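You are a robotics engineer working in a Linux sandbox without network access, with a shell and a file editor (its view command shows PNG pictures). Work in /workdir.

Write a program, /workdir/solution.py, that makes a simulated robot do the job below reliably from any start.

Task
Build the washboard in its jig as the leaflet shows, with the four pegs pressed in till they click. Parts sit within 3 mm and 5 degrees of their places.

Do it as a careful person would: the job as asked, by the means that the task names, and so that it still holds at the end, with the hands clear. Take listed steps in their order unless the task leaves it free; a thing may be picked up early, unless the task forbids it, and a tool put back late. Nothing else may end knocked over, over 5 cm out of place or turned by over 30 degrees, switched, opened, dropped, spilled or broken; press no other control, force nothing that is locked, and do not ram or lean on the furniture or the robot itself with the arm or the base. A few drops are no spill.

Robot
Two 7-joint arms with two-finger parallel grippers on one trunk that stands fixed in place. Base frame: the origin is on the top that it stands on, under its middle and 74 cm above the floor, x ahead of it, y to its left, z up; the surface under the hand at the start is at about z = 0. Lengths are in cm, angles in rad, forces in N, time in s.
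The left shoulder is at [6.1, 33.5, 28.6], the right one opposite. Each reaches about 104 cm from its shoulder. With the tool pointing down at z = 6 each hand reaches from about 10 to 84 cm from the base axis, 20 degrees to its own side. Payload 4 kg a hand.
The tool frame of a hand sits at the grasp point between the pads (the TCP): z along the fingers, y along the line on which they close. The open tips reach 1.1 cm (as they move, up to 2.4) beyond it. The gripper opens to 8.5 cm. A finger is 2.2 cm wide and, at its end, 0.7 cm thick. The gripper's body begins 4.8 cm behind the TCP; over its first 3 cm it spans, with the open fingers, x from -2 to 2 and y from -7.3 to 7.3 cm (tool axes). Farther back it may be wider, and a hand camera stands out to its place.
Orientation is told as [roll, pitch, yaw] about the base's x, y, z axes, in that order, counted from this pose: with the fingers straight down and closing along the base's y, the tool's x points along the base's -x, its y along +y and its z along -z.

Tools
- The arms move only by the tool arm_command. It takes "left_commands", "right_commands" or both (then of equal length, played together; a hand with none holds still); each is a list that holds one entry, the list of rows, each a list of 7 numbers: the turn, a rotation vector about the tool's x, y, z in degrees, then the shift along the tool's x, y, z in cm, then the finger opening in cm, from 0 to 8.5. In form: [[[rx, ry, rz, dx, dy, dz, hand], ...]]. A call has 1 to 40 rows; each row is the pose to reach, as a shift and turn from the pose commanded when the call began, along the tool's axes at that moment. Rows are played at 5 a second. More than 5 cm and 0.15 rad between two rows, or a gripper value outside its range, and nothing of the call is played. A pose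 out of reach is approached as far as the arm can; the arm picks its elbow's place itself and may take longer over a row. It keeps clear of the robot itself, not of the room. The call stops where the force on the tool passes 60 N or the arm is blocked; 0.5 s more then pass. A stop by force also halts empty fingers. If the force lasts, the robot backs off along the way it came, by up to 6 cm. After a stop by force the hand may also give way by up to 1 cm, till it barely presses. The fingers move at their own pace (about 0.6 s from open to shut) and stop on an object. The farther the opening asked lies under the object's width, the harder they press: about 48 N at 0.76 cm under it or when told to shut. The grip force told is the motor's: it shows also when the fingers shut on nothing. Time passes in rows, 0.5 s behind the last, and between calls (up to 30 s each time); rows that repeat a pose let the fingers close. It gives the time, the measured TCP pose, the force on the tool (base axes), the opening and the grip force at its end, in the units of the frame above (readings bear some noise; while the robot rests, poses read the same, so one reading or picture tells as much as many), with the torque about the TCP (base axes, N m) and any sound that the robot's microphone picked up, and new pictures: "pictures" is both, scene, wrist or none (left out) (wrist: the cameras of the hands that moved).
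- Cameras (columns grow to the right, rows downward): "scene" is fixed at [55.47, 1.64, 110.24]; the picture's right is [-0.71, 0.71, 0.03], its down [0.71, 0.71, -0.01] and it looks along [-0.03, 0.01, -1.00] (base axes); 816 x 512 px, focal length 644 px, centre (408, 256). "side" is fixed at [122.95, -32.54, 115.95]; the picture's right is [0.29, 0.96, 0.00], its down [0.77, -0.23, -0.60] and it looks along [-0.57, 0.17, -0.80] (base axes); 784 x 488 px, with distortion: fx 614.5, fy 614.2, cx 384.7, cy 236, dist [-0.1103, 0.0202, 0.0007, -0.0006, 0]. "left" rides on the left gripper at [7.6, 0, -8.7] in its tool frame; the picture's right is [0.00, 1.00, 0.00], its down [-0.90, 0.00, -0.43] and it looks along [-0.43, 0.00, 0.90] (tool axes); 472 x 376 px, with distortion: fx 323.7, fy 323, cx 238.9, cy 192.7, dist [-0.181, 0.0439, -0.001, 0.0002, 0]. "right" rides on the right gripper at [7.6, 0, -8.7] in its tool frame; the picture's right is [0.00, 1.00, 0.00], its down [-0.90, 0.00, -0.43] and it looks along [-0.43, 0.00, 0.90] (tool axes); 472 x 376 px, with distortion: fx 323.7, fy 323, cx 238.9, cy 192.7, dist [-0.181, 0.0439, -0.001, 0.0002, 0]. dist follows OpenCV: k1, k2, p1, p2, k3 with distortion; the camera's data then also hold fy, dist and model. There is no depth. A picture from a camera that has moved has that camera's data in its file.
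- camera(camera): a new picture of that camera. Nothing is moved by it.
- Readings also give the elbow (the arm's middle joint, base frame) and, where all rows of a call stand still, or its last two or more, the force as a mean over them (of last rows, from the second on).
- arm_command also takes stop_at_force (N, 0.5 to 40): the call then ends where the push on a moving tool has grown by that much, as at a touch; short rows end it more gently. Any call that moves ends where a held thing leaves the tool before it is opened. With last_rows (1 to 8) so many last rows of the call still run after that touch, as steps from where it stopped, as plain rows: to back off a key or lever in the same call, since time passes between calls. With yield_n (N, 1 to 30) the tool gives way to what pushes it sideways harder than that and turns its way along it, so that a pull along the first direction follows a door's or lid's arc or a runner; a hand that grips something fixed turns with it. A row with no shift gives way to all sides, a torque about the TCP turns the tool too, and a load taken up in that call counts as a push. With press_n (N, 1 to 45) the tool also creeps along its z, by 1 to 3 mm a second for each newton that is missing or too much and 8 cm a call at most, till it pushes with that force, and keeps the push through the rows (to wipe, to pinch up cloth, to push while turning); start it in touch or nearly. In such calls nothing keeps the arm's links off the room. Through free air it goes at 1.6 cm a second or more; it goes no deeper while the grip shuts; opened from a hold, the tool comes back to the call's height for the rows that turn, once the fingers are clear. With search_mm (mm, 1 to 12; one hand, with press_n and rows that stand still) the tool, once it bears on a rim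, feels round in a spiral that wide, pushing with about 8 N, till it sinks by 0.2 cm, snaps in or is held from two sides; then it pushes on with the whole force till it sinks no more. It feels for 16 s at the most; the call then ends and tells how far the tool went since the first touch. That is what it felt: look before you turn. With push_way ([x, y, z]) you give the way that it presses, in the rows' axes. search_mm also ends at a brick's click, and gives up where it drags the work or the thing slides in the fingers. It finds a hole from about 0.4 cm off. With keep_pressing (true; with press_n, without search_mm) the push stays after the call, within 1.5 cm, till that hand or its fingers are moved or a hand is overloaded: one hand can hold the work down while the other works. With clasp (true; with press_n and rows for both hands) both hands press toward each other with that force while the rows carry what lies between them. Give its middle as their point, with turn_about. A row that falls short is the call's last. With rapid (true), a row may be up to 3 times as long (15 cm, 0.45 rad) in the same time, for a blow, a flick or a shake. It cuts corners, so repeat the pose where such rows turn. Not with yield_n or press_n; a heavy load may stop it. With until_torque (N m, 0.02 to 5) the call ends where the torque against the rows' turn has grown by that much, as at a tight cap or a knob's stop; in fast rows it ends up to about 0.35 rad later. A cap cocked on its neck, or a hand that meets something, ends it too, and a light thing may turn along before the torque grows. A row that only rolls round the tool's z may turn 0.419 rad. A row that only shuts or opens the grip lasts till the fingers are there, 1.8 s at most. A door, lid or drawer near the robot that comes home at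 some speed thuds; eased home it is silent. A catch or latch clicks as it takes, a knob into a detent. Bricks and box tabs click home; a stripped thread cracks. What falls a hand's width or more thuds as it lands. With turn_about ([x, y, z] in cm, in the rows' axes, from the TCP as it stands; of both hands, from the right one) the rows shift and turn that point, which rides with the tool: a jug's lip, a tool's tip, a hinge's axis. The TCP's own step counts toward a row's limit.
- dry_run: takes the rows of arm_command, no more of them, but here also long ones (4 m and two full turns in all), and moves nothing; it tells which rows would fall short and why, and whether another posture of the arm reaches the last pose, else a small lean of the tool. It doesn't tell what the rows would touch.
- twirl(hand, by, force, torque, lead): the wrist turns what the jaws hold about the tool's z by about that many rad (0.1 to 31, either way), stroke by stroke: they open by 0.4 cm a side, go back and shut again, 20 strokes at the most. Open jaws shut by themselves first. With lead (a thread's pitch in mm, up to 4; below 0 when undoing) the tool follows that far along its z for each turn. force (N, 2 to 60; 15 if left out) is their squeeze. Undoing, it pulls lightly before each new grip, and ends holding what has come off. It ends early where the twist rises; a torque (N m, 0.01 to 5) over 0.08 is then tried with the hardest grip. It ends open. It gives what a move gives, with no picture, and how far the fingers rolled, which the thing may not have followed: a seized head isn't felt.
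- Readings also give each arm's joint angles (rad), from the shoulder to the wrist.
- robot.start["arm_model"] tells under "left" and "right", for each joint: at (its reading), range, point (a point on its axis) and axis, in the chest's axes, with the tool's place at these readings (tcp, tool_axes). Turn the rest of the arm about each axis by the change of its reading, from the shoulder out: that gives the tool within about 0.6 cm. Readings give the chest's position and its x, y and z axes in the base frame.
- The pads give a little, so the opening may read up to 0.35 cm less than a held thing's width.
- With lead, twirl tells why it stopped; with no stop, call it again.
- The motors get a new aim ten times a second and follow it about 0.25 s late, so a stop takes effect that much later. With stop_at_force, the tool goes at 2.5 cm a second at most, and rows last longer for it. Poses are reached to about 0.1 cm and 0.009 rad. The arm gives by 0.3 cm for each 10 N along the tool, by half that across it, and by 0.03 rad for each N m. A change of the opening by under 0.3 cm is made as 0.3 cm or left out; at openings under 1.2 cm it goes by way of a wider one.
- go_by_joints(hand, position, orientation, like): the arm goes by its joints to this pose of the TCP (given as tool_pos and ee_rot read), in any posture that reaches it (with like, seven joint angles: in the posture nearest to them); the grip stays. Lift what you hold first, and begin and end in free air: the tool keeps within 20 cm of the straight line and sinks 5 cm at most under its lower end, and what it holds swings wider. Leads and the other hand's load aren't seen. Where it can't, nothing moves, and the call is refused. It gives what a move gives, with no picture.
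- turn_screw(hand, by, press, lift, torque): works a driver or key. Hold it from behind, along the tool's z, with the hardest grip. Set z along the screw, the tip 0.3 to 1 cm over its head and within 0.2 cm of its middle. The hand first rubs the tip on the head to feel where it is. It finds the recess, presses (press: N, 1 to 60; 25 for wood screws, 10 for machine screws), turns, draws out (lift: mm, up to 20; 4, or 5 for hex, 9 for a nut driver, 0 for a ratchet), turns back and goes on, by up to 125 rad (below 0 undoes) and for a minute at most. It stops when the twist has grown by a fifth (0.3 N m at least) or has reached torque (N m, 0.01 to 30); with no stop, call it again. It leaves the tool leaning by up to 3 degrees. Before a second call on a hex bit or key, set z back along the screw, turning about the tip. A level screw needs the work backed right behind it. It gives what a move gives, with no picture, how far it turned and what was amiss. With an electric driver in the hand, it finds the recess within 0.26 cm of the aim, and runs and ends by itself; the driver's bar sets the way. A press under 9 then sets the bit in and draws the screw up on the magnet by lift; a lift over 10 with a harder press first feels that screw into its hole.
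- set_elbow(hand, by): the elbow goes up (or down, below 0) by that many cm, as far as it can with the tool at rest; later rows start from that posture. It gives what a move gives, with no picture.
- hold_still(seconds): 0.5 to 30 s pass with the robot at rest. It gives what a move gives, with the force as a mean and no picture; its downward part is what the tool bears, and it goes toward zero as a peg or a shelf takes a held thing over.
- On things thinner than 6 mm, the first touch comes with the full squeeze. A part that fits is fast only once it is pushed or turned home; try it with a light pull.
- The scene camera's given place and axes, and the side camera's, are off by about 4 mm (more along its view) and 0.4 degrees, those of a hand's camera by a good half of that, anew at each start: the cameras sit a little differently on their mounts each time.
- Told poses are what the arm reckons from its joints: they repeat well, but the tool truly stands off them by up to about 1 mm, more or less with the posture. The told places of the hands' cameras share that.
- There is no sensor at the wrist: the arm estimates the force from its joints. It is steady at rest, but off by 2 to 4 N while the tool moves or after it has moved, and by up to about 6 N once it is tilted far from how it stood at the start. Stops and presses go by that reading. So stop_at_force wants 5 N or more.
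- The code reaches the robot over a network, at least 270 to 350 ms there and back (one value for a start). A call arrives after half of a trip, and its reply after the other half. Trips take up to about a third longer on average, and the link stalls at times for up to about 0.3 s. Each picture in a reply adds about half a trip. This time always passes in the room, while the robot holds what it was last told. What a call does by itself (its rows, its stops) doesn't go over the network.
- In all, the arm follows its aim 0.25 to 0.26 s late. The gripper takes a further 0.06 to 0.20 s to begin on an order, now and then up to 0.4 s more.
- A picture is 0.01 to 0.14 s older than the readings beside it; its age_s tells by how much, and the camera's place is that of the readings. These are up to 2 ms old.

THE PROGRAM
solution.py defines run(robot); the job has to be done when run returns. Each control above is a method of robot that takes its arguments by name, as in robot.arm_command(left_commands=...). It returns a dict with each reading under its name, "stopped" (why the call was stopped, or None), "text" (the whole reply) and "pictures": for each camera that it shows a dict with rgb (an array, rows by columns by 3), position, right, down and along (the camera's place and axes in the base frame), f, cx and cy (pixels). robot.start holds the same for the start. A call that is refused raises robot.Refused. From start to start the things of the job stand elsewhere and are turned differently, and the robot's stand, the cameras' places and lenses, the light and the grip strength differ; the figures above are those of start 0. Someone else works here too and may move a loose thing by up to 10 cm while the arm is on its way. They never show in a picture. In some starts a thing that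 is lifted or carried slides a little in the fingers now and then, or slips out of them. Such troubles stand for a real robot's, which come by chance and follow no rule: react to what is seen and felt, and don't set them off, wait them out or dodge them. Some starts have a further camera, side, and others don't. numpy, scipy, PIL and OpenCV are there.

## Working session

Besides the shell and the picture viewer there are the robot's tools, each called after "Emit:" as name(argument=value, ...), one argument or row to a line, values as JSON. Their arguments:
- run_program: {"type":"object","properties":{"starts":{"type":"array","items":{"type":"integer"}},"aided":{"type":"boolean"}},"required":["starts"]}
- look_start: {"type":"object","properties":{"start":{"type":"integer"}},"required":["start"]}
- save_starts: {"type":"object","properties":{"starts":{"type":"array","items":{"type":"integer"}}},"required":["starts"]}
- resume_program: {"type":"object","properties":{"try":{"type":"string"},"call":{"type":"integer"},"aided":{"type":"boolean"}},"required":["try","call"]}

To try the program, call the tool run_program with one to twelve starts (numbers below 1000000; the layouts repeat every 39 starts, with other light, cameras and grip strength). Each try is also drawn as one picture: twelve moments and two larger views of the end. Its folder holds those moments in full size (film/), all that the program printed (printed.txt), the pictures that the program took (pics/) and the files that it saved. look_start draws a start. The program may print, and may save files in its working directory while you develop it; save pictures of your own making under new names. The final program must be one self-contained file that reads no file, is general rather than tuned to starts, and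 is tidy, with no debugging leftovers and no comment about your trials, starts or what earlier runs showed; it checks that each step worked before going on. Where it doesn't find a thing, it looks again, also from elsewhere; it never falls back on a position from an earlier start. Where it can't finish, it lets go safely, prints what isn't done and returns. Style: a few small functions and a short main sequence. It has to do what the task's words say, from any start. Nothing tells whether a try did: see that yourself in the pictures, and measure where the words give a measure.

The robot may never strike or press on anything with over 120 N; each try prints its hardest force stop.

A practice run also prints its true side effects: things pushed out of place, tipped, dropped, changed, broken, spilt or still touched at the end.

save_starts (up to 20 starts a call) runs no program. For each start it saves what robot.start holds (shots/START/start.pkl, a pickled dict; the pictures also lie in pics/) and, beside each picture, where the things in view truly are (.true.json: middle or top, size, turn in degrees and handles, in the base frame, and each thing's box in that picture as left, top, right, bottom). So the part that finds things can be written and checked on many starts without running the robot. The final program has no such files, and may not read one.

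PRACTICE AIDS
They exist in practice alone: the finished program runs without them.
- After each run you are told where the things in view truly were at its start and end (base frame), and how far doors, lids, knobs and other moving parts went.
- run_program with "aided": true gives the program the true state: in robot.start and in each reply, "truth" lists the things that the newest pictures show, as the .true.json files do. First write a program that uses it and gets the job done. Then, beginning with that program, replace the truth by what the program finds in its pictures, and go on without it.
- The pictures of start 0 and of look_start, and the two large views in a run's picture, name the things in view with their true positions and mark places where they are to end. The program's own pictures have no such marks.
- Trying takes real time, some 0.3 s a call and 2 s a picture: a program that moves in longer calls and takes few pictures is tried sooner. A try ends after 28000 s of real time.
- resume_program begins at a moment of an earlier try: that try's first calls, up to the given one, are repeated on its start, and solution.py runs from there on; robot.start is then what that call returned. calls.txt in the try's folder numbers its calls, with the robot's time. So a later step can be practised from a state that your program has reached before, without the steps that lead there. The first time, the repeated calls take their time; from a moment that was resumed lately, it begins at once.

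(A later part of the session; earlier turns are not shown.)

View /workdir/v/a.png

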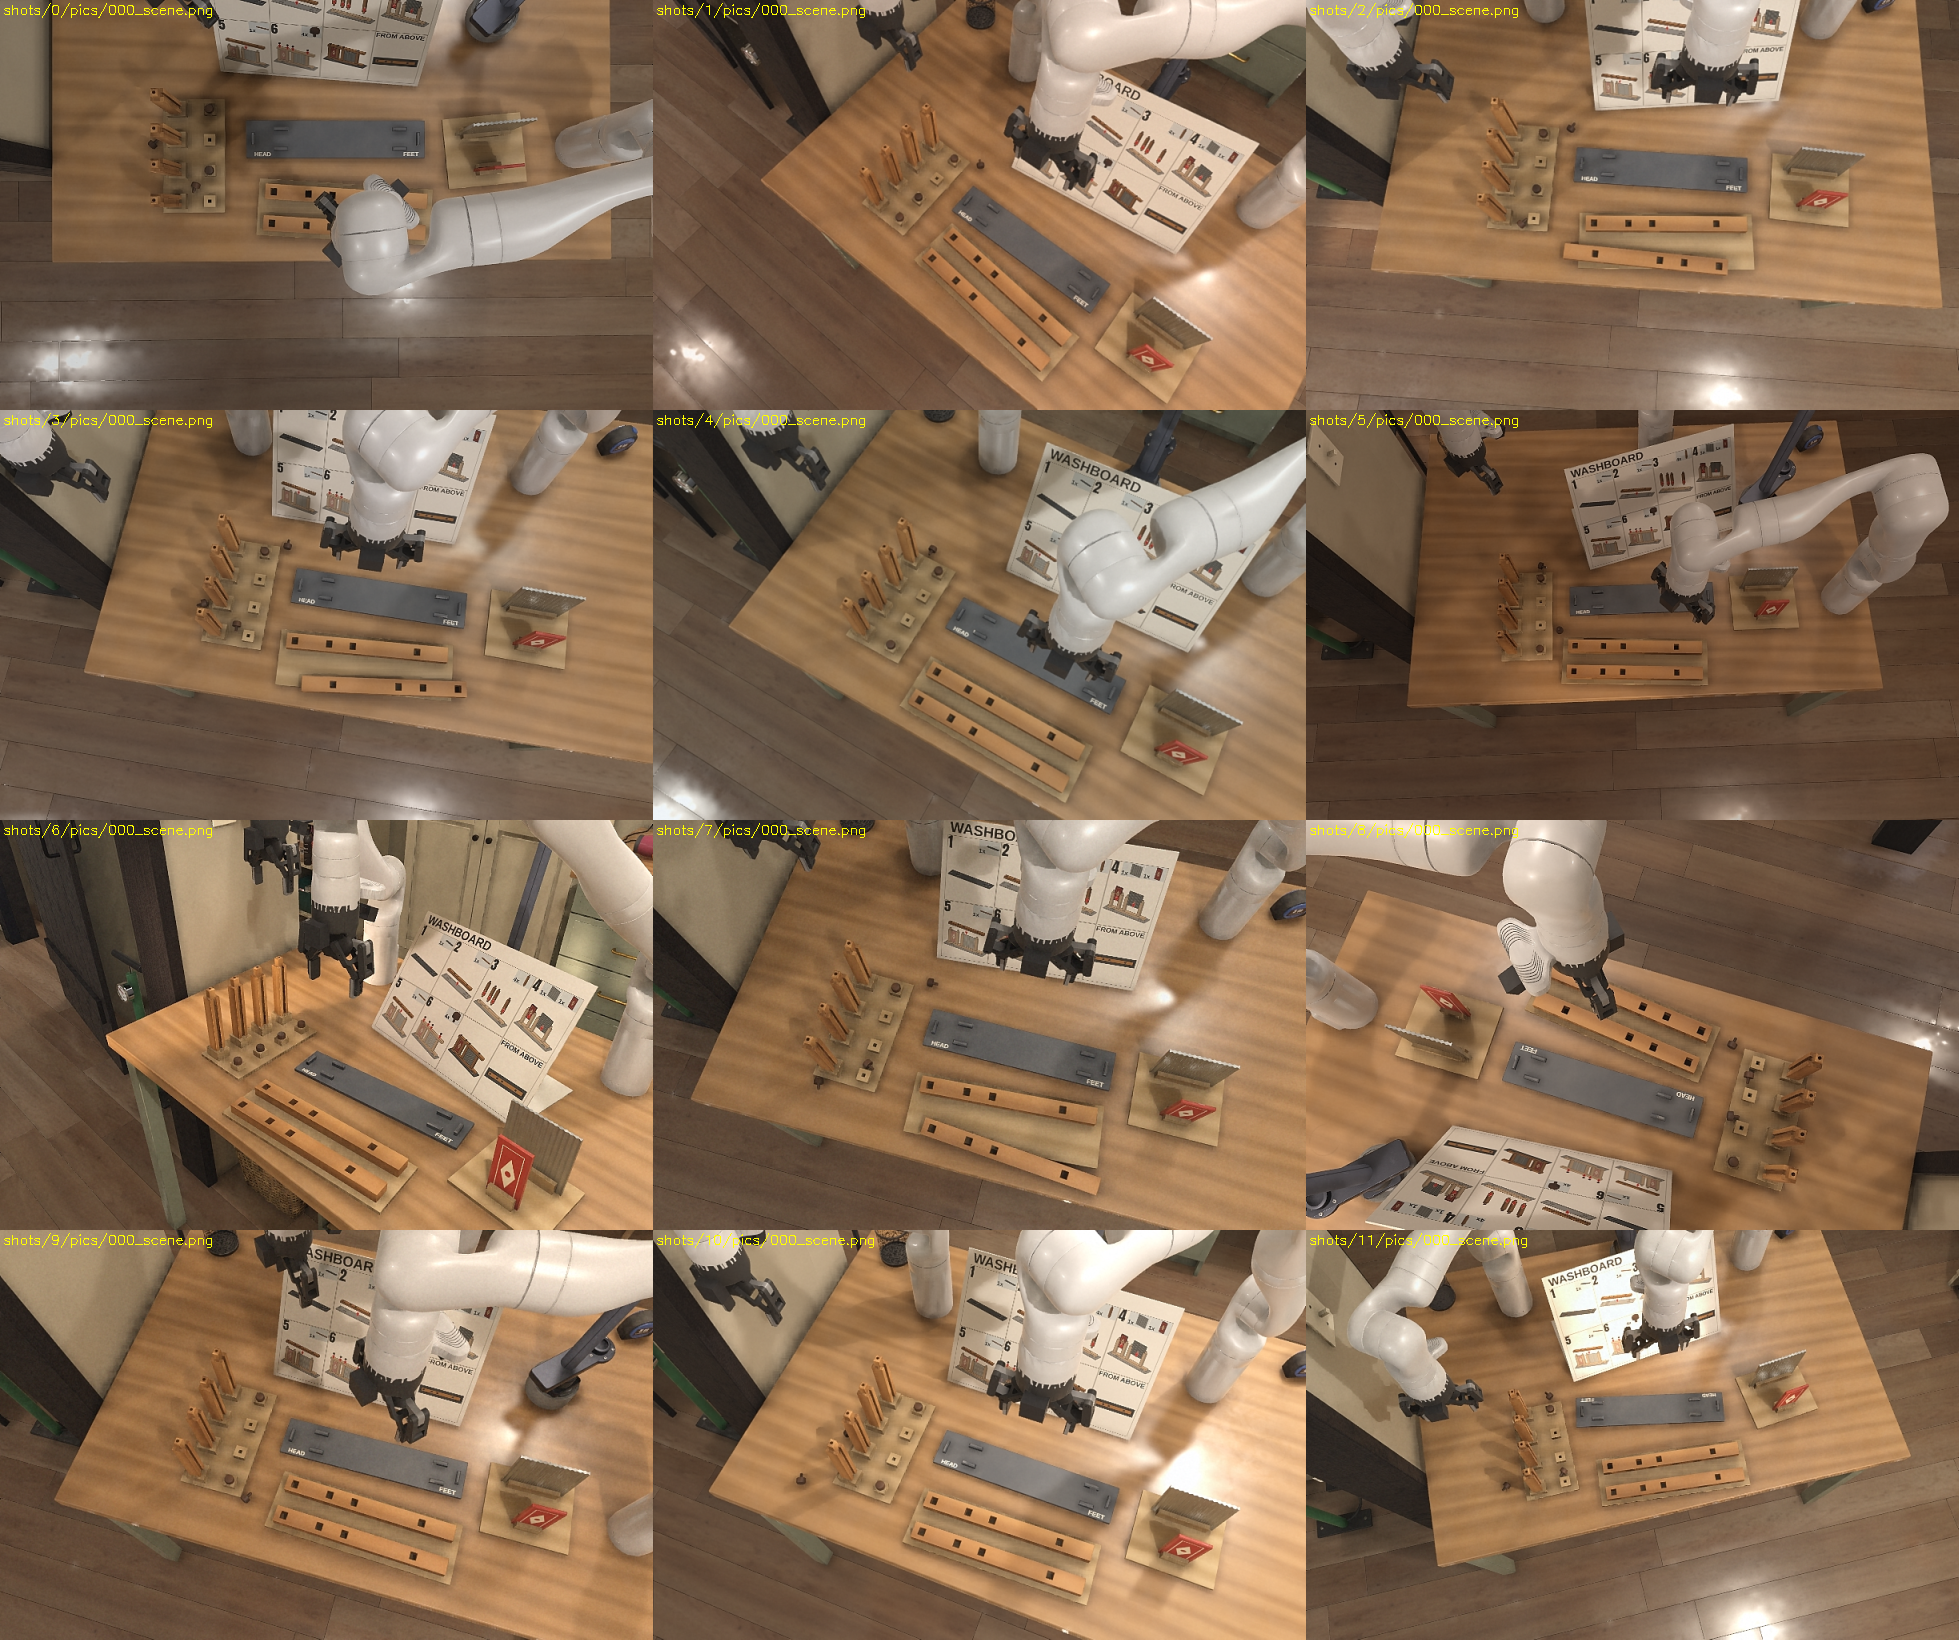

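View /workdir/v/b.png

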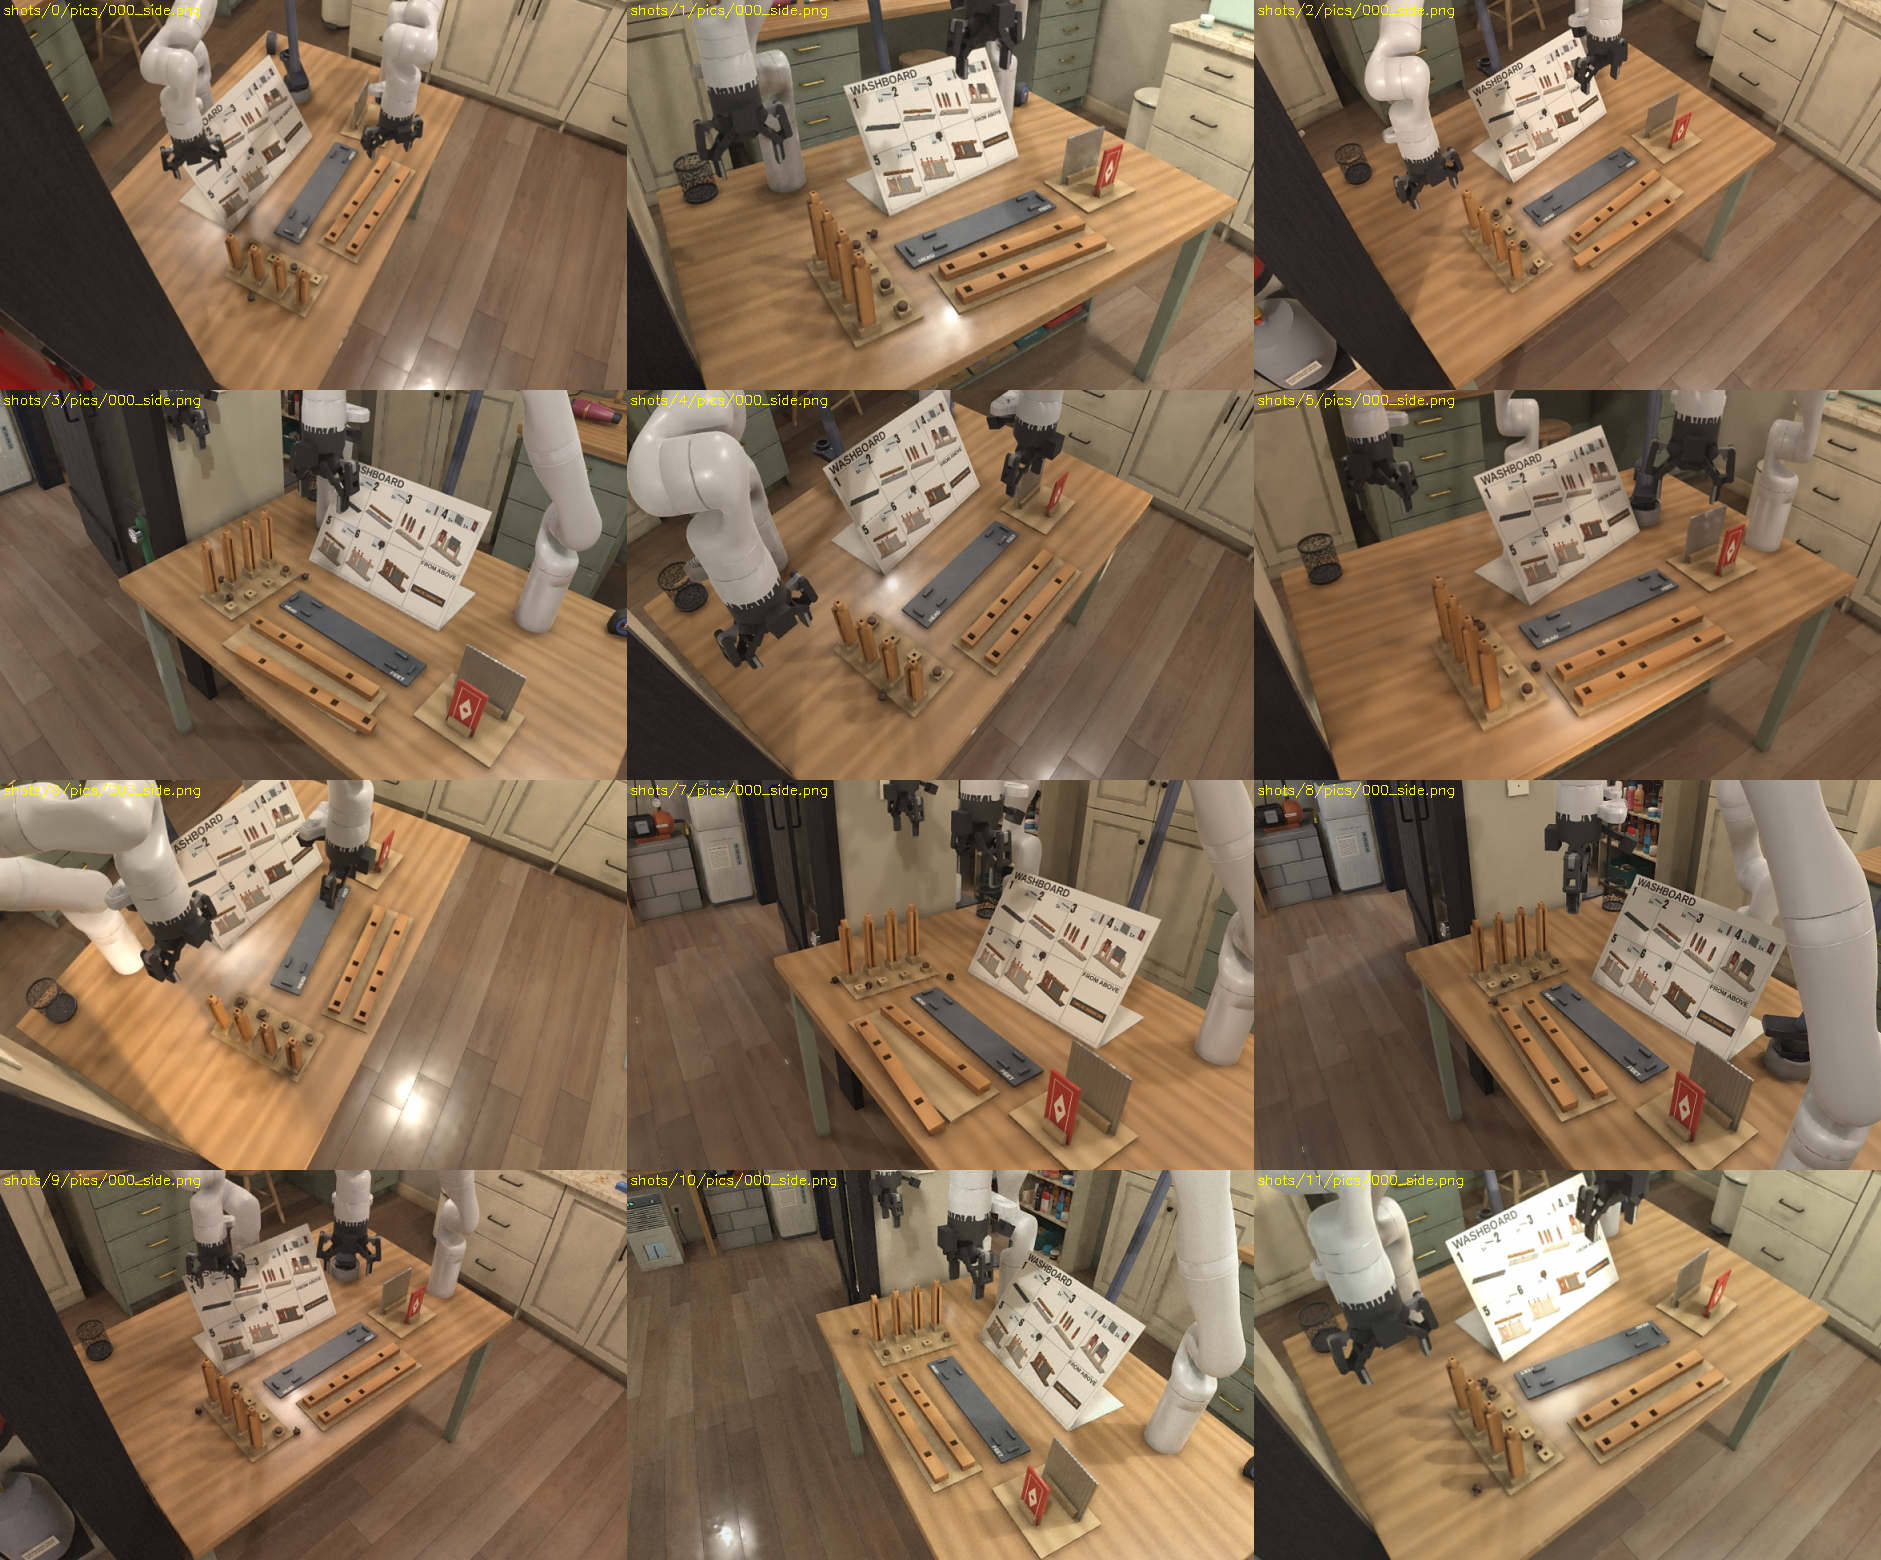

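```bash
cd /workdir; cat > tr.py <<'E'
import json,pickle,glob,numpy as np
def truth(s):
    out={}
    for f in glob.glob(f'/workdir/shots/{s}/pics/*.true.json'):
        for t in json.load(open(f))['things']:
            out[(t['name'],tuple(t['centre']))]=t
    return list(out.values())
E
python3 - <<'E'
from tr import *
sizes={}
for s in range(39):
    T=truth(s)
    for t in T: sizes.setdefault(t['name'],set()).add(tuple(t['size']))
    j=[t for t in T if t['name']=='washboard jig'][0]
    g=lambda n:[t for t in T if t['name']==n]
    f=lambda t:f"({t['centre'][0]:.0f},{t['centre'][1]:.0f},{t['yaw']:.0f})"
    print(s,'jig',f(j),'legs',*map(f,g('washboard leg')),'rb',*map(f,g('rail board')),'pan',*map(f,g('ribbed panel')),'hb',*map(f,g('head board')),'leaf',*map(f,g('washboard leaflet')), 'np',len(g('peg')),sum(t['tilt']>10 for t in g('peg')))
print(sizes)
E
```

```text
0 jig (42,-5,135) legs (54,10,131) (49,5,131) rb (65,-24,135) pan (18,16,141) hb (24,23,141) leaf (28,-23,131) np 4 2
1 jig (46,-3,90) legs (63,-2,85) (57,-2,85) rb (50,-33,90) pan (44,29,90) hb (52,29,90) leaf (20,2,97) np 4 1
2 jig (46,-3,90) legs (66,-5,-92) (58,-1,93) rb (50,-33,90) pan (44,30,87) hb (53,29,87) leaf (21,1,97) np 4 2
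3 jig (41,2,90) legs (60,5,-83) (53,1,94) rb (44,-28,90) pan (39,35,88) hb (47,34,88) leaf (16,-4,89) np 4 3
4 jig (46,-3,90) legs (66,-3,89) (60,-3,89) rb (50,-33,90) pan (44,29,90) hb (52,29,90) leaf (21,4,92) np 4 2
5 jig (42,-5,135) legs (58,7,132) (53,3,132) rb (65,-24,135) pan (18,16,135) hb (24,22,135) leaf np 4 2
6 jig (45,-2,96) legs (66,-3,94) (60,-3,94) rb (50,-33,90) pan (44,30,84) hb (52,29,84) leaf (22,4,79) np 4 0
7 jig (46,-3,90) legs (67,0,86) (57,-3,94) rb (50,-34,88) pan (44,29,90) hb (52,29,90) leaf (19,-4,94) np 4 3
8 jig (42,-5,135) legs (54,8,128) (49,4,128) rb (66,-24,135) pan (18,16,136) hb (24,22,136) leaf np 4 3
9 jig (42,-5,135) legs (53,9,133) (48,4,133) rb (65,-24,135) pan (18,16,135) hb (24,22,135) leaf (29,-24,133) np 4 2
10 jig (41,2,90) legs (60,2,92) (53,2,92) rb (44,-28,90) pan (39,34,90) hb (47,34,90) leaf (16,-1,90) np 4 2
11 jig (45,-5,-101) legs (66,-3,85) (59,-3,85) rb (50,-33,90) pan (44,28,96) hb (52,29,96) leaf (21,-3,98) np 4 3
12 jig (46,-3,90) legs (66,-1,90) (59,-1,90) rb (50,-33,90) pan (44,29,95) hb (52,30,95) leaf (20,-4,102) np 4 0
13 jig (46,-3,90) legs (67,-2,90) (59,1,-79) rb (50,-33,90) pan (44,29,90) hb (52,29,90) leaf (19,-3,85) np 4 3
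14 jig (42,-5,135) legs (54,9,132) (49,5,132) rb (65,-24,135) pan (18,16,135) hb (24,22,135) leaf (26,-22,129) np 4 2
15 jig (46,-3,90) legs (64,-0,92) (58,-1,92) rb (50,-33,90) pan (44,30,82) hb (52,29,82) leaf (20,-3,90) np 4 3
16 jig (46,-3,90) legs (66,0,-80) (57,-3,90) rb (50,-33,90) pan (44,30,83) hb (52,28,83) leaf (24,6,100) np 4 2
17 jig (46,-3,90) legs (65,-4,87) (59,-4,87) rb (50,-33,90) pan (44,29,90) hb (52,29,90) leaf (22,3,89) np 4 3
18 jig (46,-3,90) legs (64,-4,97) (57,-5,97) rb (50,-33,90) pan (44,29,89) hb (52,29,89) leaf (21,2,87) np 4 3
19 jig (46,-3,90) legs (64,0,92) (57,-0,92) rb (49,-32,92) pan (44,29,90) hb (52,29,90) leaf (22,-6,97) np 4 2
20 jig (44,-4,97) legs (67,1,-91) (57,-5,95) rb (49,-32,93) pan (44,29,90) hb (52,29,90) leaf (22,-2,96) np 4 3
21 jig (46,-3,90) legs (65,-2,94) (59,-3,94) rb (50,-33,90) pan (44,28,94) hb (52,29,94) leaf (22,5,97) np 4 3
22 jig (46,-3,90) legs (66,5,-91) (61,-2,-89) rb (50,-33,90) pan (44,29,90) hb (52,29,90) leaf (22,-5,85) np 4 2
23 jig (41,2,90) legs (60,-0,93) (55,-1,-90) rb (44,-28,90) pan (39,34,82) hb (47,34,82) leaf (16,5,89) np 4 3
24 jig (43,-5,90) legs (65,-2,85) (59,-1,85) rb (50,-33,90) pan (44,29,91) hb (52,29,91) leaf (21,-0,97) np 4 3
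25 jig (42,-5,135) legs (46,19,-41) (49,6,138) rb pan (17,16,138) hb (23,22,138) leaf (23,-20,143) np 4 3
26 jig (46,-3,90) legs (66,-3,-81) (57,-3,90) rb (49,-34,89) pan (45,29,86) hb (53,29,86) leaf (21,2,103) np 4 3
27 jig (46,-3,90) legs (64,8,92) (56,1,90) rb (50,-33,90) pan (44,29,90) hb (52,29,90) leaf (21,2,85) np 4 3
28 jig (48,-1,94) legs (66,-8,-102) (57,-3,90) rb (50,-33,90) pan (44,29,90) hb (52,29,90) leaf (22,-1,108) np 4 3
29 jig (42,-5,135) legs (59,7,-52) (51,4,133) rb (66,-24,135) pan (18,17,132) hb (24,22,132) leaf np 4 2
30 jig (41,2,90) legs (58,2,86) (52,3,86) rb (44,-28,90) pan (39,33,94) hb (47,34,94) leaf (16,1,89) np 4 3
31 jig (40,-4,-42) legs (55,8,130) (50,3,130) rb (65,-24,135) pan (18,16,135) hb (24,22,135) leaf (28,-23,143) np 4 1
32 jig (41,2,90) legs (61,3,91) (54,3,91) rb (44,-28,90) pan (39,34,90) hb (47,34,90) leaf (17,-4,92) np 4 1
33 jig (46,-5,83) legs (64,-2,88) (58,-2,88) rb (50,-33,90) pan (44,29,90) hb (52,29,90) leaf (20,-1,79) np 4 1
34 jig (42,-5,135) legs (56,8,131) (49,6,-41) rb pan (18,16,135) hb (24,22,135) leaf np 4 2
35 jig (42,-5,135) legs (53,9,141) (49,4,141) rb (65,-24,135) pan (18,16,132) hb (24,21,132) leaf (22,-18,134) np 4 2
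36 jig (46,-3,90) legs (66,4,85) (57,-3,89) rb (49,-32,92) pan (44,29,90) hb (52,29,90) leaf (20,-3,96) np 4 3
37 jig (46,-3,90) legs (66,10,83) (59,-1,87) rb (50,-33,90) pan (44,29,90) hb (52,29,90) leaf (23,5,84) np 4 1
38 jig (46,-3,90) legs (66,-3,95) (59,-4,95) rb (50,-33,90) pan (44,29,90) hb (52,29,90) leaf (22,-5,79) np 4 1
{'washboard jig': {(38.0, 8.0, 2.0)}, 'washboard leg': {(34.0, 3.2, 2.0)}, 'washboard rail': {(2.4, 2.4, 16.8)}, 'head board': {(5.9, 0.6, 12.9)}, 'ribbed panel': {(12.2, 0.6, 12.9)}, 'peg': {(1.9, 1.9, 2.4)}, 'leg board': {(37.0, 12.0, 0.8)}, 'washboard leaflet': {(42.0, 19.3, 26.5)}, 'rail board': {(13.0, 24.0, 2.9)}, 'pen pot': {(8.0, 8.0, 9.8)}, 'panel board': {(17.0, 15.0, 3.2)}}
```

```bash
cd /workdir; python3 - <<'E'
from tr import *
keys=set()
for s in range(39):
    for t in truth(s): keys|=set(t)
print(keys)
for s in (1,4,6):
    print(s)
    for t in sorted(truth(s),key=lambda t:t['name']): print('  ',t['name'],t['centre'],t['yaw'],t['tilt'],t['foot_top_z'])
# pegs in jig frame
for s in range(39):
    T=truth(s)
    rails=np.array([t['centre'][:2] for t in T if t['name']=='washboard rail'])
    yaw=[t['yaw'] for t in T if t['name']=='washboard rail']
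    c=rails.mean(0);a=np.radians(yaw[0]);R=np.array([[np.cos(a),np.sin(a)],[-np.sin(a),np.cos(a)]])
    print(s,yaw,[t['tilt'] for t in T if t['name']=='washboard rail'],' '.join('(%.1f,%.1f,z%.1f,y%.0f,t%d)'%(*(R@(np.array(t['centre'][:2])-c)),t['centre'][2],t['yaw']-yaw[0],t['tilt']) for t in T if t['name']=='peg'))
E
```

```text
{'size', 'centre', 'yaw', 'foot_top_z', 'box', 'name', 'tilt'}
1
   head board [52.2, 29.0, 7.3] 90.0 2 [0.8, 13.8]
   leg board [59.8, -2.0, 0.4] 85.0 0 [0.0, 0.8]
   peg [59.1, -29.4, 2.2] 90.0 0 [1.0, 3.4]
   peg [52.7, -29.4, 2.2] 90.0 0 [1.0, 3.4]
   peg [36.4, -24.3, 1.0] 45.0 90 [0.0, 1.9]
   peg [39.9, -29.4, 2.2] 90.0 0 [1.0, 3.4]
   rail board [49.5, -33.0, 1.5] 90.0 0 [0.0, 2.9]
   ribbed panel [44.0, 29.0, 7.3] 90.0 0 [0.8, 13.7]
   washboard jig [46.0, -3.0, 1.0] 90.0 0 [0.0, 2.0]
   washboard leaflet [20.2, 1.7, 13.3] 97.0 0 [0.0, 26.5]
   washboard leg [63.1, -2.3, 1.8] 85.0 0 [0.8, 2.8]
   washboard leg [56.6, -1.7, 1.8] 85.0 0 [0.8, 2.8]
   washboard rail [59.1, -36.2, 9.4] 90.0 0 [1.0, 17.8]
   washboard rail [52.7, -36.2, 9.4] 90.0 0 [1.0, 17.8]
   washboard rail [46.3, -36.2, 9.4] 90.0 0 [1.0, 17.8]
   washboard rail [39.9, -36.2, 9.4] 90.0 0 [1.0, 17.8]
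4
   head board [52.2, 29.0, 7.3] 90.0 2 [0.8, 13.8]
   leg board [63.0, -3.0, 0.4] 89.0 0 [0.0, 0.8]
   peg [59.1, -29.4, 2.2] 90.0 0 [1.0, 3.4]
   peg [53.4, -40.1, 1.0] -117.0 96 [-0.2, 2.2]
   peg [35.7, -33.8, 1.0] -179.0 90 [0.0, 1.9]
   peg [39.9, -29.4, 2.2] 90.0 0 [1.0, 3.4]
   rail board [49.5, -33.0, 1.5] 90.0 0 [0.0, 2.9]
   ribbed panel [44.0, 29.0, 7.3] 90.0 0 [0.8, 13.7]
   washboard jig [46.0, -3.0, 1.0] 90.0 0 [0.0, 2.0]
   washboard leaflet [21.4, 3.5, 13.3] 92.0 0 [0.0, 26.5]
   washboard leg [66.3, -3.0, 1.8] 89.0 0 [0.8, 2.8]
   washboard leg [59.7, -2.9, 1.8] 89.0 0 [0.8, 2.8]
   washboard rail [59.1, -36.2, 9.4] 90.0 0 [1.0, 17.8]
   washboard rail [52.7, -36.2, 9.4] 90.0 0 [1.0, 17.8]
   washboard rail [46.3, -36.2, 9.4] 90.0 0 [1.0, 17.8]
   washboard rail [39.9, -36.2, 9.4] 90.0 0 [1.0, 17.8]
6
   head board [51.9, 28.7, 7.3] 84.0 2 [0.8, 13.8]
   leg board [62.8, -3.1, 0.4] 94.0 0 [0.0, 0.8]
   peg [59.1, -29.4, 2.2] 90.0 0 [1.0, 3.4]
   peg [52.7, -29.4, 2.2] 90.0 0 [1.0, 3.4]
   peg [46.3, -29.4, 2.2] 90.0 0 [1.0, 3.4]
   peg [39.9, -29.4, 2.2] 90.0 0 [1.0, 3.4]
   rail board [49.5, -33.0, 1.5] 90.0 0 [0.0, 2.9]
   ribbed panel [43.7, 29.6, 7.3] 84.0 0 [0.8, 13.7]
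   washboard jig [45.2, -1.9, 1.0] 96.0 0 [0.0, 2.0]
   washboard leaflet [21.6, 3.9, 13.3] 79.0 0 [0.0, 26.5]
   washboard leg [66.1, -2.9, 1.8] 94.0 0 [0.8, 2.8]
   washboard leg [59.5, -3.4, 1.8] 94.0 0 [0.8, 2.8]
   washboard rail [59.1, -36.2, 9.4] 90.0 0 [1.0, 17.8]
   washboard rail [52.7, -36.2, 9.4] 90.0 0 [1.0, 17.8]
   washboard rail [46.3, -36.2, 9.4] 90.0 0 [1.0, 17.8]
   washboard rail [39.9, -36.2, 9.4] 90.0 0 [1.0, 17.8]
0 [135.0, 135.0, 135.0, 135.0] [0, 0, 0, 0] (3.6,-6.8,z1.8,y-287,t90) (6.8,-3.2,z2.2,y0,t0) (-5.0,2.7,z1.0,y-135,t90) (6.8,9.6,z2.2,y0,t0)
1 [90.0, 90.0, 90.0, 90.0] [0, 0, 0, 0] (6.8,-9.6,z2.2,y0,t0) (6.8,-3.2,z2.2,y0,t0) (11.9,13.1,z1.0,y-45,t90) (6.8,9.6,z2.2,y0,t0)
2 [90.0, 90.0, 90.0, 90.0] [0, 0, 0, 0] (4.6,-10.5,z1.7,y-220,t90) (6.8,-3.2,z2.2,y0,t0) (12.7,12.2,z1.0,y-117,t90) (6.8,9.6,z2.2,y0,t0)
3 [90.0, 90.0, 90.0, 90.0] [0, 0, 0, 0] (3.9,-7.9,z1.8,y-263,t90) (-4.8,-4.0,z1.0,y27,t90) (11.3,12.7,z1.0,y-91,t90) (6.8,9.6,z2.2,y0,t0)
4 [90.0, 90.0, 90.0, 90.0] [0, 0, 0, 0] (6.8,-9.6,z2.2,y0,t0) (-3.9,-3.9,z1.0,y-207,t96) (2.4,13.8,z1.0,y-269,t90) (6.8,9.6,z2.2,y0,t0)
5 [135.0, 135.0, 135.0, 135.0] [0, 0, 0, 0] (6.8,-9.5,z2.2,y0,t0) (11.5,-4.4,z1.2,y30,t180) (6.9,13.7,z1.0,y-202,t90) (6.8,9.6,z2.2,y0,t0)
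6 [90.0, 90.0, 90.0, 90.0] [0, 0, 0, 0] (6.8,-9.6,z2.2,y0,t0) (6.8,-3.2,z2.2,y0,t0) (6.8,3.2,z2.2,y0,t0) (6.8,9.6,z2.2,y0,t0)
7 [88.0, 88.0, 88.0, 88.0] [0, 0, 0, 0] (7.1,-7.4,z1.8,y-205,t90) (-1.3,-13.5,z1.0,y-250,t90) (13.3,13.5,z1.0,y-178,t90) (6.7,9.6,z2.2,y0,t0)
8 [135.0, 135.0, 135.0, 135.0] [0, 0, 0, 0] (7.7,-6.5,z1.8,y-90,t90) (12.1,-12.4,z0.9,y-14,t90) (8.8,1.5,z1.8,y12,t90) (6.8,9.6,z2.2,y0,t0)
9 [135.0, 135.0, 135.0, 135.0] [0, 0, 0, 0] (6.8,-9.5,z2.2,y0,t0) (11.0,-11.6,z1.0,y-118,t90) (-5.4,9.6,z1.0,y-289,t90) (6.8,9.6,z2.2,y0,t0)
10 [90.0, 90.0, 90.0, 90.0] [0, 0, 0, 0] (6.8,-9.6,z2.2,y0,t0) (-9.6,-13.5,z1.0,y26,t90) (-4.9,-0.9,z1.0,y-212,t90) (6.8,9.6,z2.2,y0,t0)
11 [90.0, 90.0, 90.0, 90.0] [0, 0, 0, 0] (6.6,-7.2,z1.8,y-268,t90) (-7.8,-7.4,z1.0,y-50,t90) (6.9,14.1,z1.0,y-55,t90) (6.8,9.6,z2.2,y0,t0)
12 [90.0, 90.0, 90.0, 90.0] [0, 0, 0, 0] (6.8,-9.6,z2.2,y0,t0) (6.8,-3.2,z2.2,y0,t0) (6.8,3.2,z2.2,y0,t0) (6.8,9.6,z2.2,y0,t0)
13 [90.0, 90.0, 90.0, 90.0] [0, 0, 0, 0] (9.0,-9.3,z1.8,y-72,t90) (12.1,-4.0,z1.2,y16,t180) (11.2,3.6,z1.0,y-117,t90) (6.8,9.6,z2.2,y0,t0)
14 [135.0, 135.0, 135.0, 135.0] [0, 0, 0, 0] (6.8,-9.5,z2.2,y0,t0) (10.8,-6.1,z1.0,y-85,t90) (-5.4,7.2,z1.0,y-309,t90) (6.8,9.6,z2.2,y0,t0)
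15 [90.0, 90.0, 90.0, 90.0] [0, 0, 0, 0] (4.6,-11.3,z1.7,y-172,t90) (-3.7,-3.0,z1.0,y-223,t97) (1.1,14.1,z1.0,y-139,t90) (6.8,9.6,z2.2,y0,t0)
16 [90.0, 90.0, 90.0, 90.0] [0, 0, 0, 0] (6.8,-9.6,z2.2,y0,t0) (11.1,-2.4,z0.9,y-62,t90) (12.8,12.0,z1.0,y-217,t90) (6.8,9.6,z2.2,y0,t0)
17 [90.0, 90.0, 90.0, 90.0] [0, 0, 0, 0] (4.4,-11.5,z1.8,y15,t90) (10.8,-4.6,z1.2,y11,t117) (-4.9,4.8,z1.0,y-14,t90) (6.8,9.6,z2.2,y0,t0)
18 [90.0, 90.0, 90.0, 90.0] [0, 0, 0, 0] (3.6,-4.2,z1.8,y-218,t90) (-4.0,-10.7,z1.0,y-135,t96) (-6.0,3.2,z1.2,y-159,t180) (6.8,9.6,z2.2,y0,t0)
19 [92.0, 92.0, 92.0, 92.0] [0, 0, 0, 0] (6.8,-9.6,z2.2,y0,t0) (4.5,-2.9,z1.8,y-144,t90) (-0.5,13.2,z1.0,y28,t90) (6.8,9.6,z2.2,y0,t0)
20 [93.0, 93.0, 93.0, 93.0] [0, 0, 0, 0] (4.9,-8.0,z1.8,y-247,t90) (5.8,-13.3,z1.0,y-15,t90) (-5.7,5.5,z1.0,y-17,t90) (6.9,9.6,z2.2,y0,t0)
21 [90.0, 90.0, 90.0, 90.0] [0, 0, 0, 0] (4.3,-9.2,z1.8,y60,t90) (8.7,-7.5,z1.8,y-71,t90) (-4.7,8.8,z1.0,y-96,t90) (6.8,9.6,z2.2,y0,t0)
22 [90.0, 90.0, 90.0, 90.0] [0, 0, 0, 0] (6.8,-9.6,z2.2,y0,t0) (9.3,-6.1,z1.8,y-94,t90) (11.5,-1.2,z0.9,y-26,t90) (6.8,9.6,z2.2,y0,t0)
23 [90.0, 90.0, 90.0, 90.0] [0, 0, 0, 0] (6.8,-6.0,z1.8,y-69,t90) (6.9,-13.3,z1.0,y-95,t90) (-3.7,-0.6,z1.7,y-82,t90) (6.8,9.6,z2.2,y0,t0)
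24 [90.0, 90.0, 90.0, 90.0] [0, 0, 0, 0] (5.2,-5.7,z1.8,y-58,t90) (8.3,-13.3,z1.0,y-109,t90) (-5.5,2.8,z1.0,y39,t90) (6.8,9.6,z2.2,y0,t0)
25 [135.0, 135.0, 135.0, 135.0] [0, 0, 0, 0] (5.3,-6.5,z1.8,y-271,t90) (13.2,-4.4,z0.9,y-28,t90) (-5.6,4.8,z1.0,y-78,t90) (6.8,9.6,z2.2,y0,t0)
26 [89.0, 89.0, 89.0, 89.0] [0, 0, 0, 0] (6.2,-5.7,z1.8,y-184,t90) (11.5,-5.8,z0.9,y-1,t90) (3.9,13.6,z1.0,y15,t90) (6.8,9.6,z2.2,y0,t0)
27 [90.0, 90.0, 90.0, 90.0] [0, 0, 0, 0] (4.1,-6.9,z1.8,y71,t90) (4.0,-13.2,z1.0,y-41,t90) (13.9,11.6,z1.0,y-60,t90) (6.8,9.6,z2.2,y0,t0)
28 [90.0, 90.0, 90.0, 90.0] [0, 0, 0, 0] (8.9,-7.5,z1.7,y-236,t90) (-4.5,-7.0,z1.0,y-228,t90) (9.0,1.1,z1.7,y-131,t90) (6.8,9.6,z2.2,y0,t0)
29 [135.0, 135.0, 135.0, 135.0] [0, 0, 0, 0] (6.8,-9.6,z2.2,y0,t0) (5.1,-13.5,z1.0,y-210,t90) (11.2,1.0,z1.0,y-255,t90) (6.8,9.6,z2.2,y0,t0)
30 [90.0, 90.0, 90.0, 90.0] [0, 0, 0, 0] (4.4,-8.6,z1.7,y-192,t90) (11.0,-5.6,z1.0,y-82,t90) (-5.5,6.6,z1.0,y-234,t90) (6.8,9.6,z2.2,y0,t0)
31 [135.0, 135.0, 135.0, 135.0] [0, 0, 0, 0] (6.8,-9.5,z2.2,y0,t0) (6.8,-3.2,z2.2,y0,t0) (-6.4,5.4,z1.0,y-296,t90) (6.8,9.6,z2.2,y0,t0)
32 [90.0, 90.0, 90.0, 90.0] [0, 0, 0, 0] (6.8,-9.6,z2.2,y0,t0) (6.8,-3.2,z2.2,y0,t0) (11.1,13.2,z1.0,y-107,t90) (6.8,9.6,z2.2,y0,t0)
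33 [90.0, 90.0, 90.0, 90.0] [0, 0, 0, 0] (6.8,-9.6,z2.2,y0,t0) (6.8,-3.2,z2.2,y0,t0) (9.4,3.0,z1.8,y-206,t90) (6.8,9.6,z2.2,y0,t0)
34 [135.0, 135.0, 135.0, 135.0] [0, 0, 0, 0] (6.7,-9.6,z2.2,y0,t0) (11.1,-11.0,z1.0,y-184,t90) (-4.6,12.3,z1.0,y-237,t90) (6.8,9.6,z2.2,y0,t0)
35 [135.0, 135.0, 135.0, 135.0] [0, 0, 0, 0] (6.8,-9.5,z2.2,y0,t0) (10.4,-4.2,z1.0,y-39,t96) (-5.3,4.3,z1.0,y-113,t90) (6.8,9.6,z2.2,y0,t0)
36 [92.0, 92.0, 92.0, 92.0] [0, 0, 0, 0] (3.9,-7.2,z1.8,y74,t90) (3.8,-11.8,z1.8,y65,t90) (5.7,13.3,z1.0,y-84,t90) (6.8,9.6,z2.2,y0,t0)
37 [90.0, 90.0, 90.0, 90.0] [0, 0, 0, 0] (6.8,-9.6,z2.2,y0,t0) (15.9,-5.3,z1.0,y-177,t90) (6.8,3.2,z2.2,y0,t0) (6.8,9.6,z2.2,y0,t0)
38 [90.0, 90.0, 90.0, 90.0] [0, 0, 0, 0] (6.8,-9.6,z2.2,y0,t0) (6.8,-3.2,z2.2,y0,t0) (13.0,1.3,z0.9,y-10,t90) (6.8,9.6,z2.2,y0,t0)
```

Emit:
look_start(
  start=6,
)

```text
time: 0.0
left_tool_pos: [53.88, -6.73, 28.78]
left_ee_rot: [0.002, 0.002, 0.0]
left_contact_force: [0.0, 0.0, 0.0]
left_ft_torque: [-0.01, -0.01, 0.0]
left_finger_gap: 8.52
left_grasp_force: 0.0
left_joint angles: [0.641, 0.834, -0.164, 0.654, 0.122, 1.662, 2.402]
left_elbow: [31.3, 14.81, 56.89]
right_tool_pos: [40.33, -36.53, 34.96]
right_ee_rot: [0.0, -0.004, -0.002]
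right_contact_force: [-0.4, -0.1, 0.0]
right_ft_torque: [0.04, -0.06, 0.06]
right_finger_gap: 8.52
right_grasp_force: 0.0
right_joint angles: [1.915, -0.618, 1.304, 1.667, 0.599, 1.642, 2.522]
right_elbow: [15.0, -55.1, 63.18]
chest position: [0.0, -0.01, 28.57]
chest axes: [[1.0, 0.0004, 0.0], [-0.0004, 1.0, 0.0], [0.0, 0.0, 1.0]]
pictures: runs/003_start6/pics/000_scene.png, runs/003_start6/pics/000_right.png, runs/003_start6/pics/000_left.png, runs/003_start6/pics/000_side.png
```

View /workdir/runs/003_start6/pics/000_scene.png

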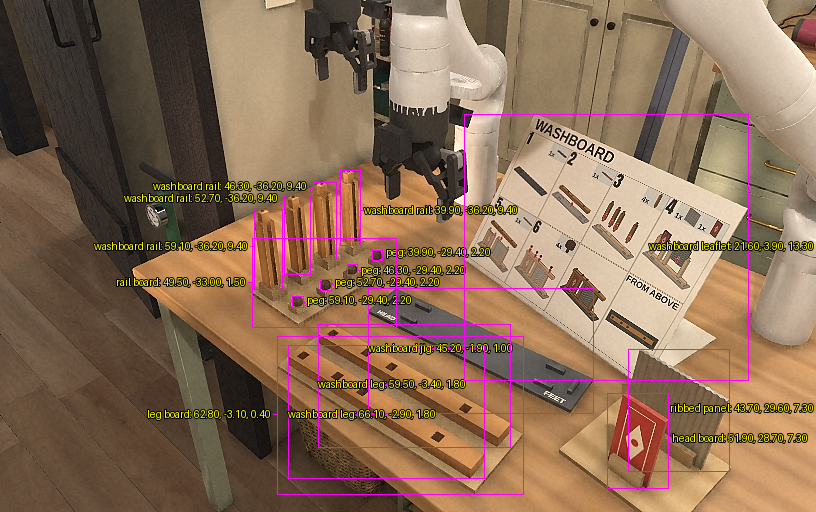

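```bash
cd /workdir; cat > kin.py <<'E'
import numpy as np,pickle
from scipy.spatial.transform import Rotation as Rot
R0=np.diag([-1.,1,-1])
def rpy(r,p,y): return Rot.from_euler('xyz',[r,p,y]).as_matrix()@R0
def to_rpy(R): return Rot.from_matrix(R@R0).as_euler('xyz')
class Chain:
    def __init__(s,start,hand):
        m=start['arm_model'][hand]; c=np.array(start['chest position'])
        s.at=np.array(m['at']); s.rng=np.array(m['range']); s.pt=np.array(m['point'])+c
        s.ax=np.array(m['axis']); s.ax/=np.linalg.norm(s.ax,axis=1)[:,None]
        s.tcp=np.array(m['tcp'])+c; s.R=np.array(m['tool_axes']).T
    def fk(s,q):
        R=np.eye(3);t=np.zeros(3);P=[];A=[]
        for p,a,d in zip(s.pt,s.ax,q-s.at):
            P.append(R@p+t);A.append(R@a)
            Q=Rot.from_rotvec(a*d).as_matrix()
            t=t+R@(p-Q@p);R=R@Q
        return R@s.tcp+t,R@s.R,np.array(P),np.array(A)
    def ik(s,p,R,q,n=80):
        q=np.array(q,float)
        for _ in range(n):
            x,Q,P,A=s.fk(q)
            e=np.r_[(p-x)/30,Rot.from_matrix(R@Q.T).as_rotvec()]
            if np.linalg.norm(e)<1e-4: return q
            J=np.vstack([np.cross(A,x-P).T/30,A.T])
            d=J.T@np.linalg.solve(J@J.T+1e-3*np.eye(6),e)
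            q=np.clip(q+d*min(1,0.4/np.abs(d).max()),s.rng[:,0]+.03,s.rng[:,1]-.03)
        return None
E
python3 - <<'E'
from kin import *
np.set_printoptions(precision=2,suppress=True)
for st in (6,1,0):
  d=pickle.load(open(f'shots/{st}/start.pkl','rb'))
  for h in ('left','right'):
    c=Chain(d,h);print(h,c.at); x,R,P,A=c.fk(np.zeros(7));print(x,P,A,R) if st==6 else None
d=pickle.load(open(f'shots/6/start.pkl','rb'))
for h in ('left','right'):
  c=Chain(d,h)
  for p in ([46,-3,10],[46,-3,25],[50,-33,20],[48,29,15],[65,-3,5]):
    out=[]
    for y in range(-180,180,30):
        R=rpy(0,0,np.radians(y))
        q0=c.at.copy()
        c2=Chain(d,h);c2.rng[6]=[-10,10]
        q=c2.ik(np.array(p,float),rpy(0,0,0),q0)
        break
    print(h,p,q)
E
```

```text
left [ 0.64  0.83 -0.16  0.65  0.12  1.66  2.4 ]
[  5.99  32.86 133.03] [[  6.    32.99  15.74]
 [  6.    33.53  28.57]
 [  5.99  34.16  49.62]
 [  6.    33.53  70.65]
 [  5.99  32.89  91.49]
 [  6.    32.87 102.08]
 [  5.99  32.86 118.82]] [[ 0.  0. -1.]
 [ 0.  1.  0.]
 [-0.  0.  1.]
 [ 0.  1. -0.]
 [ 0.  0.  1.]
 [-0.  1. -0.]
 [ 0.  0.  1.]] [[-1.  0.  0.]
 [-0. -1.  0.]
 [ 0.  0.  1.]]
right [ 1.91 -0.62  1.3   1.67  0.6   1.64  2.52]
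[  5.99 -32.89 133.03] [[  6.   -33.01  15.74]
 [  6.   -33.55  28.57]
 [  6.   -34.19  49.61]
 [  6.   -33.55  70.65]
 [  6.   -32.92  91.5 ]
 [  5.99 -32.9  102.08]
 [  5.99 -32.89 118.83]] [[ 0.  0.  1.]
 [ 0.  1.  0.]
 [ 0.  0. -1.]
 [-0.  1.  0.]
 [ 0.  0. -1.]
 [-0.  1.  0.]
 [ 0.  0. -1.]] [[-1.  0. -0.]
 [-0. -1. -0.]
 [-0. -0.  1.]]
left [ 0.64  0.6  -0.24  0.86  0.14  1.69  2.31]
right [ 0.12  0.15  0.56  1.88 -0.09  1.14 -2.67]
left [ 0.23  0.61 -0.45  1.19  0.26  1.39  2.49]
right [ 0.71  0.42  1.14  1.73 -0.4   1.25 -2.61]
left [46, -3, 10] [ 0.63  0.75 -0.17  1.46  0.14  0.94  2.3 ]
left [46, -3, 25] [ 0.63  0.6  -0.19  1.22  0.11  1.33  2.33]
left [50, -33, 20] None
left [48, 29, 15] [-0.02  0.46 -0.15  1.83  0.09  0.86  2.96]
left [65, -3, 5] [ 0.51  1.19 -0.15  0.67  0.14  1.29  2.54]
right [46, -3, 10] None
right [46, -3, 25] None
right [50, -33, 20] [ 2.33 -0.8   1.78  1.72  0.81  1.32  2.42]
right [48, 29, 15] None
right [65, -3, 5] None
```

```bash
cd /workdir; cat > lib0.py <<'E'
import numpy as np, pickle
from scipy.spatial.transform import Rotation as Rot
np.set_printoptions(precision=2,suppress=True)
R0=np.diag([-1.,1,-1])
def rpy(r,p,y): return Rot.from_euler('xyz',[r,p,y]).as_matrix()@R0
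def to_rpy(R): return Rot.from_matrix(R@R0).as_euler('xyz')
def down(yaw,pitch=0): return rpy(0,np.radians(pitch),np.radians(yaw))
LOG=[]
class Arm:
    def __init__(s,robot,h):
        s.robot=robot;s.h=h;s.r=robot.start;s.grip=8.5
    @property
    def p(s): return np.array(s.r[s.h+'_tool_pos'])
    @property
    def R(s): return rpy(*s.r[s.h+'_ee_rot'])
    def say(s,tag=''):
        r=s.r;h=s.h
        print(tag,h,'t',r['time'],s.p,np.degrees(r[h+'_ee_rot']),'F',r[h+'_contact_force'],'T',r[h+'_ft_torque'],'gap',r[h+'_finger_gap'],r[h+'_grasp_force'],'q',r[h+'_joint angles'],r['stopped'],[l for l in r['text'].split('\n') if not l.startswith(('left_','right_','time','chest'))])
    def move(s,p=None,R=None,grip=None,step=3.,hold=0,**kw):
        p=s.p if p is None else np.array(p,float);R=s.R if R is None else R
        if grip is not None: s.grip=grip
        d=s.R.T@(p-s.p);w=Rot.from_matrix(s.R.T@R).as_rotvec()
        n=int(max(1,np.ceil(np.linalg.norm(d)/step),np.ceil(np.linalg.norm(w)/.14)))
        rows=[[*np.degrees(w*k/n),*(d*k/n),s.grip] for k in range(1,n+1)]
        rows+=[rows[-1]]*hold
        s.r=s.robot.arm_command(**{s.h+'_commands':[[[float(v) for v in r] for r in rows]]},**kw)
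        return s.r
    def jgo(s,p,R,like=None):
        kw={} if like is None else {'like':[float(v) for v in like]}
        s.r=s.robot.go_by_joints(hand=s.h,position=[float(v) for v in p],orientation=[float(v) for v in to_rpy(R)],**kw)
    def look(s,name):
        r=s.robot.camera(camera=s.h)
        pic=r['pictures'][s.h]
        LOG.append((name,pic,s.p,s.R));pickle.dump(LOG,open('log.pkl','wb'))
        return pic
def cam_pose(target,dist,yaw,pitch=0):
    R=down(yaw,pitch)
    cam=np.array(target,float)-dist*(R@np.array([-.43,0,.9025]))
    return cam-R@np.array([7.6,0,-8.7]),R
E
cat lib0.py > solution.py; cat >> solution.py <<'E'
def run(robot):
    L=Arm(robot,'left');Rr=Arm(robot,'right')
    L.move([52,0,32],down(90),grip=0);L.say()
    L.move([48,0,30],down(169));L.say()
    a=np.radians(79);u=np.array([np.cos(a),np.sin(a),0]);n=np.array([np.sin(a),-np.cos(a),0])
    up=-n*np.sin(np.radians(27))+np.array([0,0,np.cos(np.radians(27))])
    c=np.array([21.6,3.9,13.3])+n*2.9
    p,R=cam_pose(c,32,169,37);L.move(p,R);L.say();L.look('leaf')
    for v in (4,-7):
      for k in (-13,0,13) if v>0 else (13,0,-13):
        p,R=cam_pose(c+u*k+up*v,18,169,37 if v>0 else 25);L.move(p,R);L.say();L.look('leaf')
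    L.move([48,0,30],down(169));
    L.move([48,0,30],down(180),grip=8.5);
    for name,t,d,y in [('jig',[45,-2,1],36,180),('jigH',[46,-16,1],18,180),('jigF',[44,12,1],18,180),('legs',[63,-3,2.8],30,180),('legH',[63,-13,2.8],17,180)]:
        p,R=cam_pose(t,d,y);L.move(p,R);L.say(name);L.look(name)
    L.move([55,10,28],down(180))
    for name,t,d,y,pi in [('pan',[48,29,10],26,180,0),('pan',[48,29,13],20,180,-20),('pan',[48,29,10],26,90,0)]:
        p,R=cam_pose(t,d,y,pi);L.move(p,R);L.say(name);L.look(name)
    Rr.jgo([48,-30,32],down(-90));Rr.say()
    for name,t,d,y,pi in [('rail',[49,-34,10],32,-90,0),('rail',[46.3,-36.2,17],17,-90,0),('rail',[46.3,-36.2,17.8],17,-90,-25),('rail',[46.3,-36.2,10],26,-90,30),('rail',[46.3,-36.2,12],26,-180,0),('rail',[46.3,-36.2,12],26,-270,20)]:
        p,R=cam_pose(t,d,y,pi)
        Rr.move([*Rr.p[:2],30]);Rr.move([*p[:2],30],R)
        Rr.move(p,R);Rr.say(name);Rr.look(name)
E
```

```text
(no output)
```

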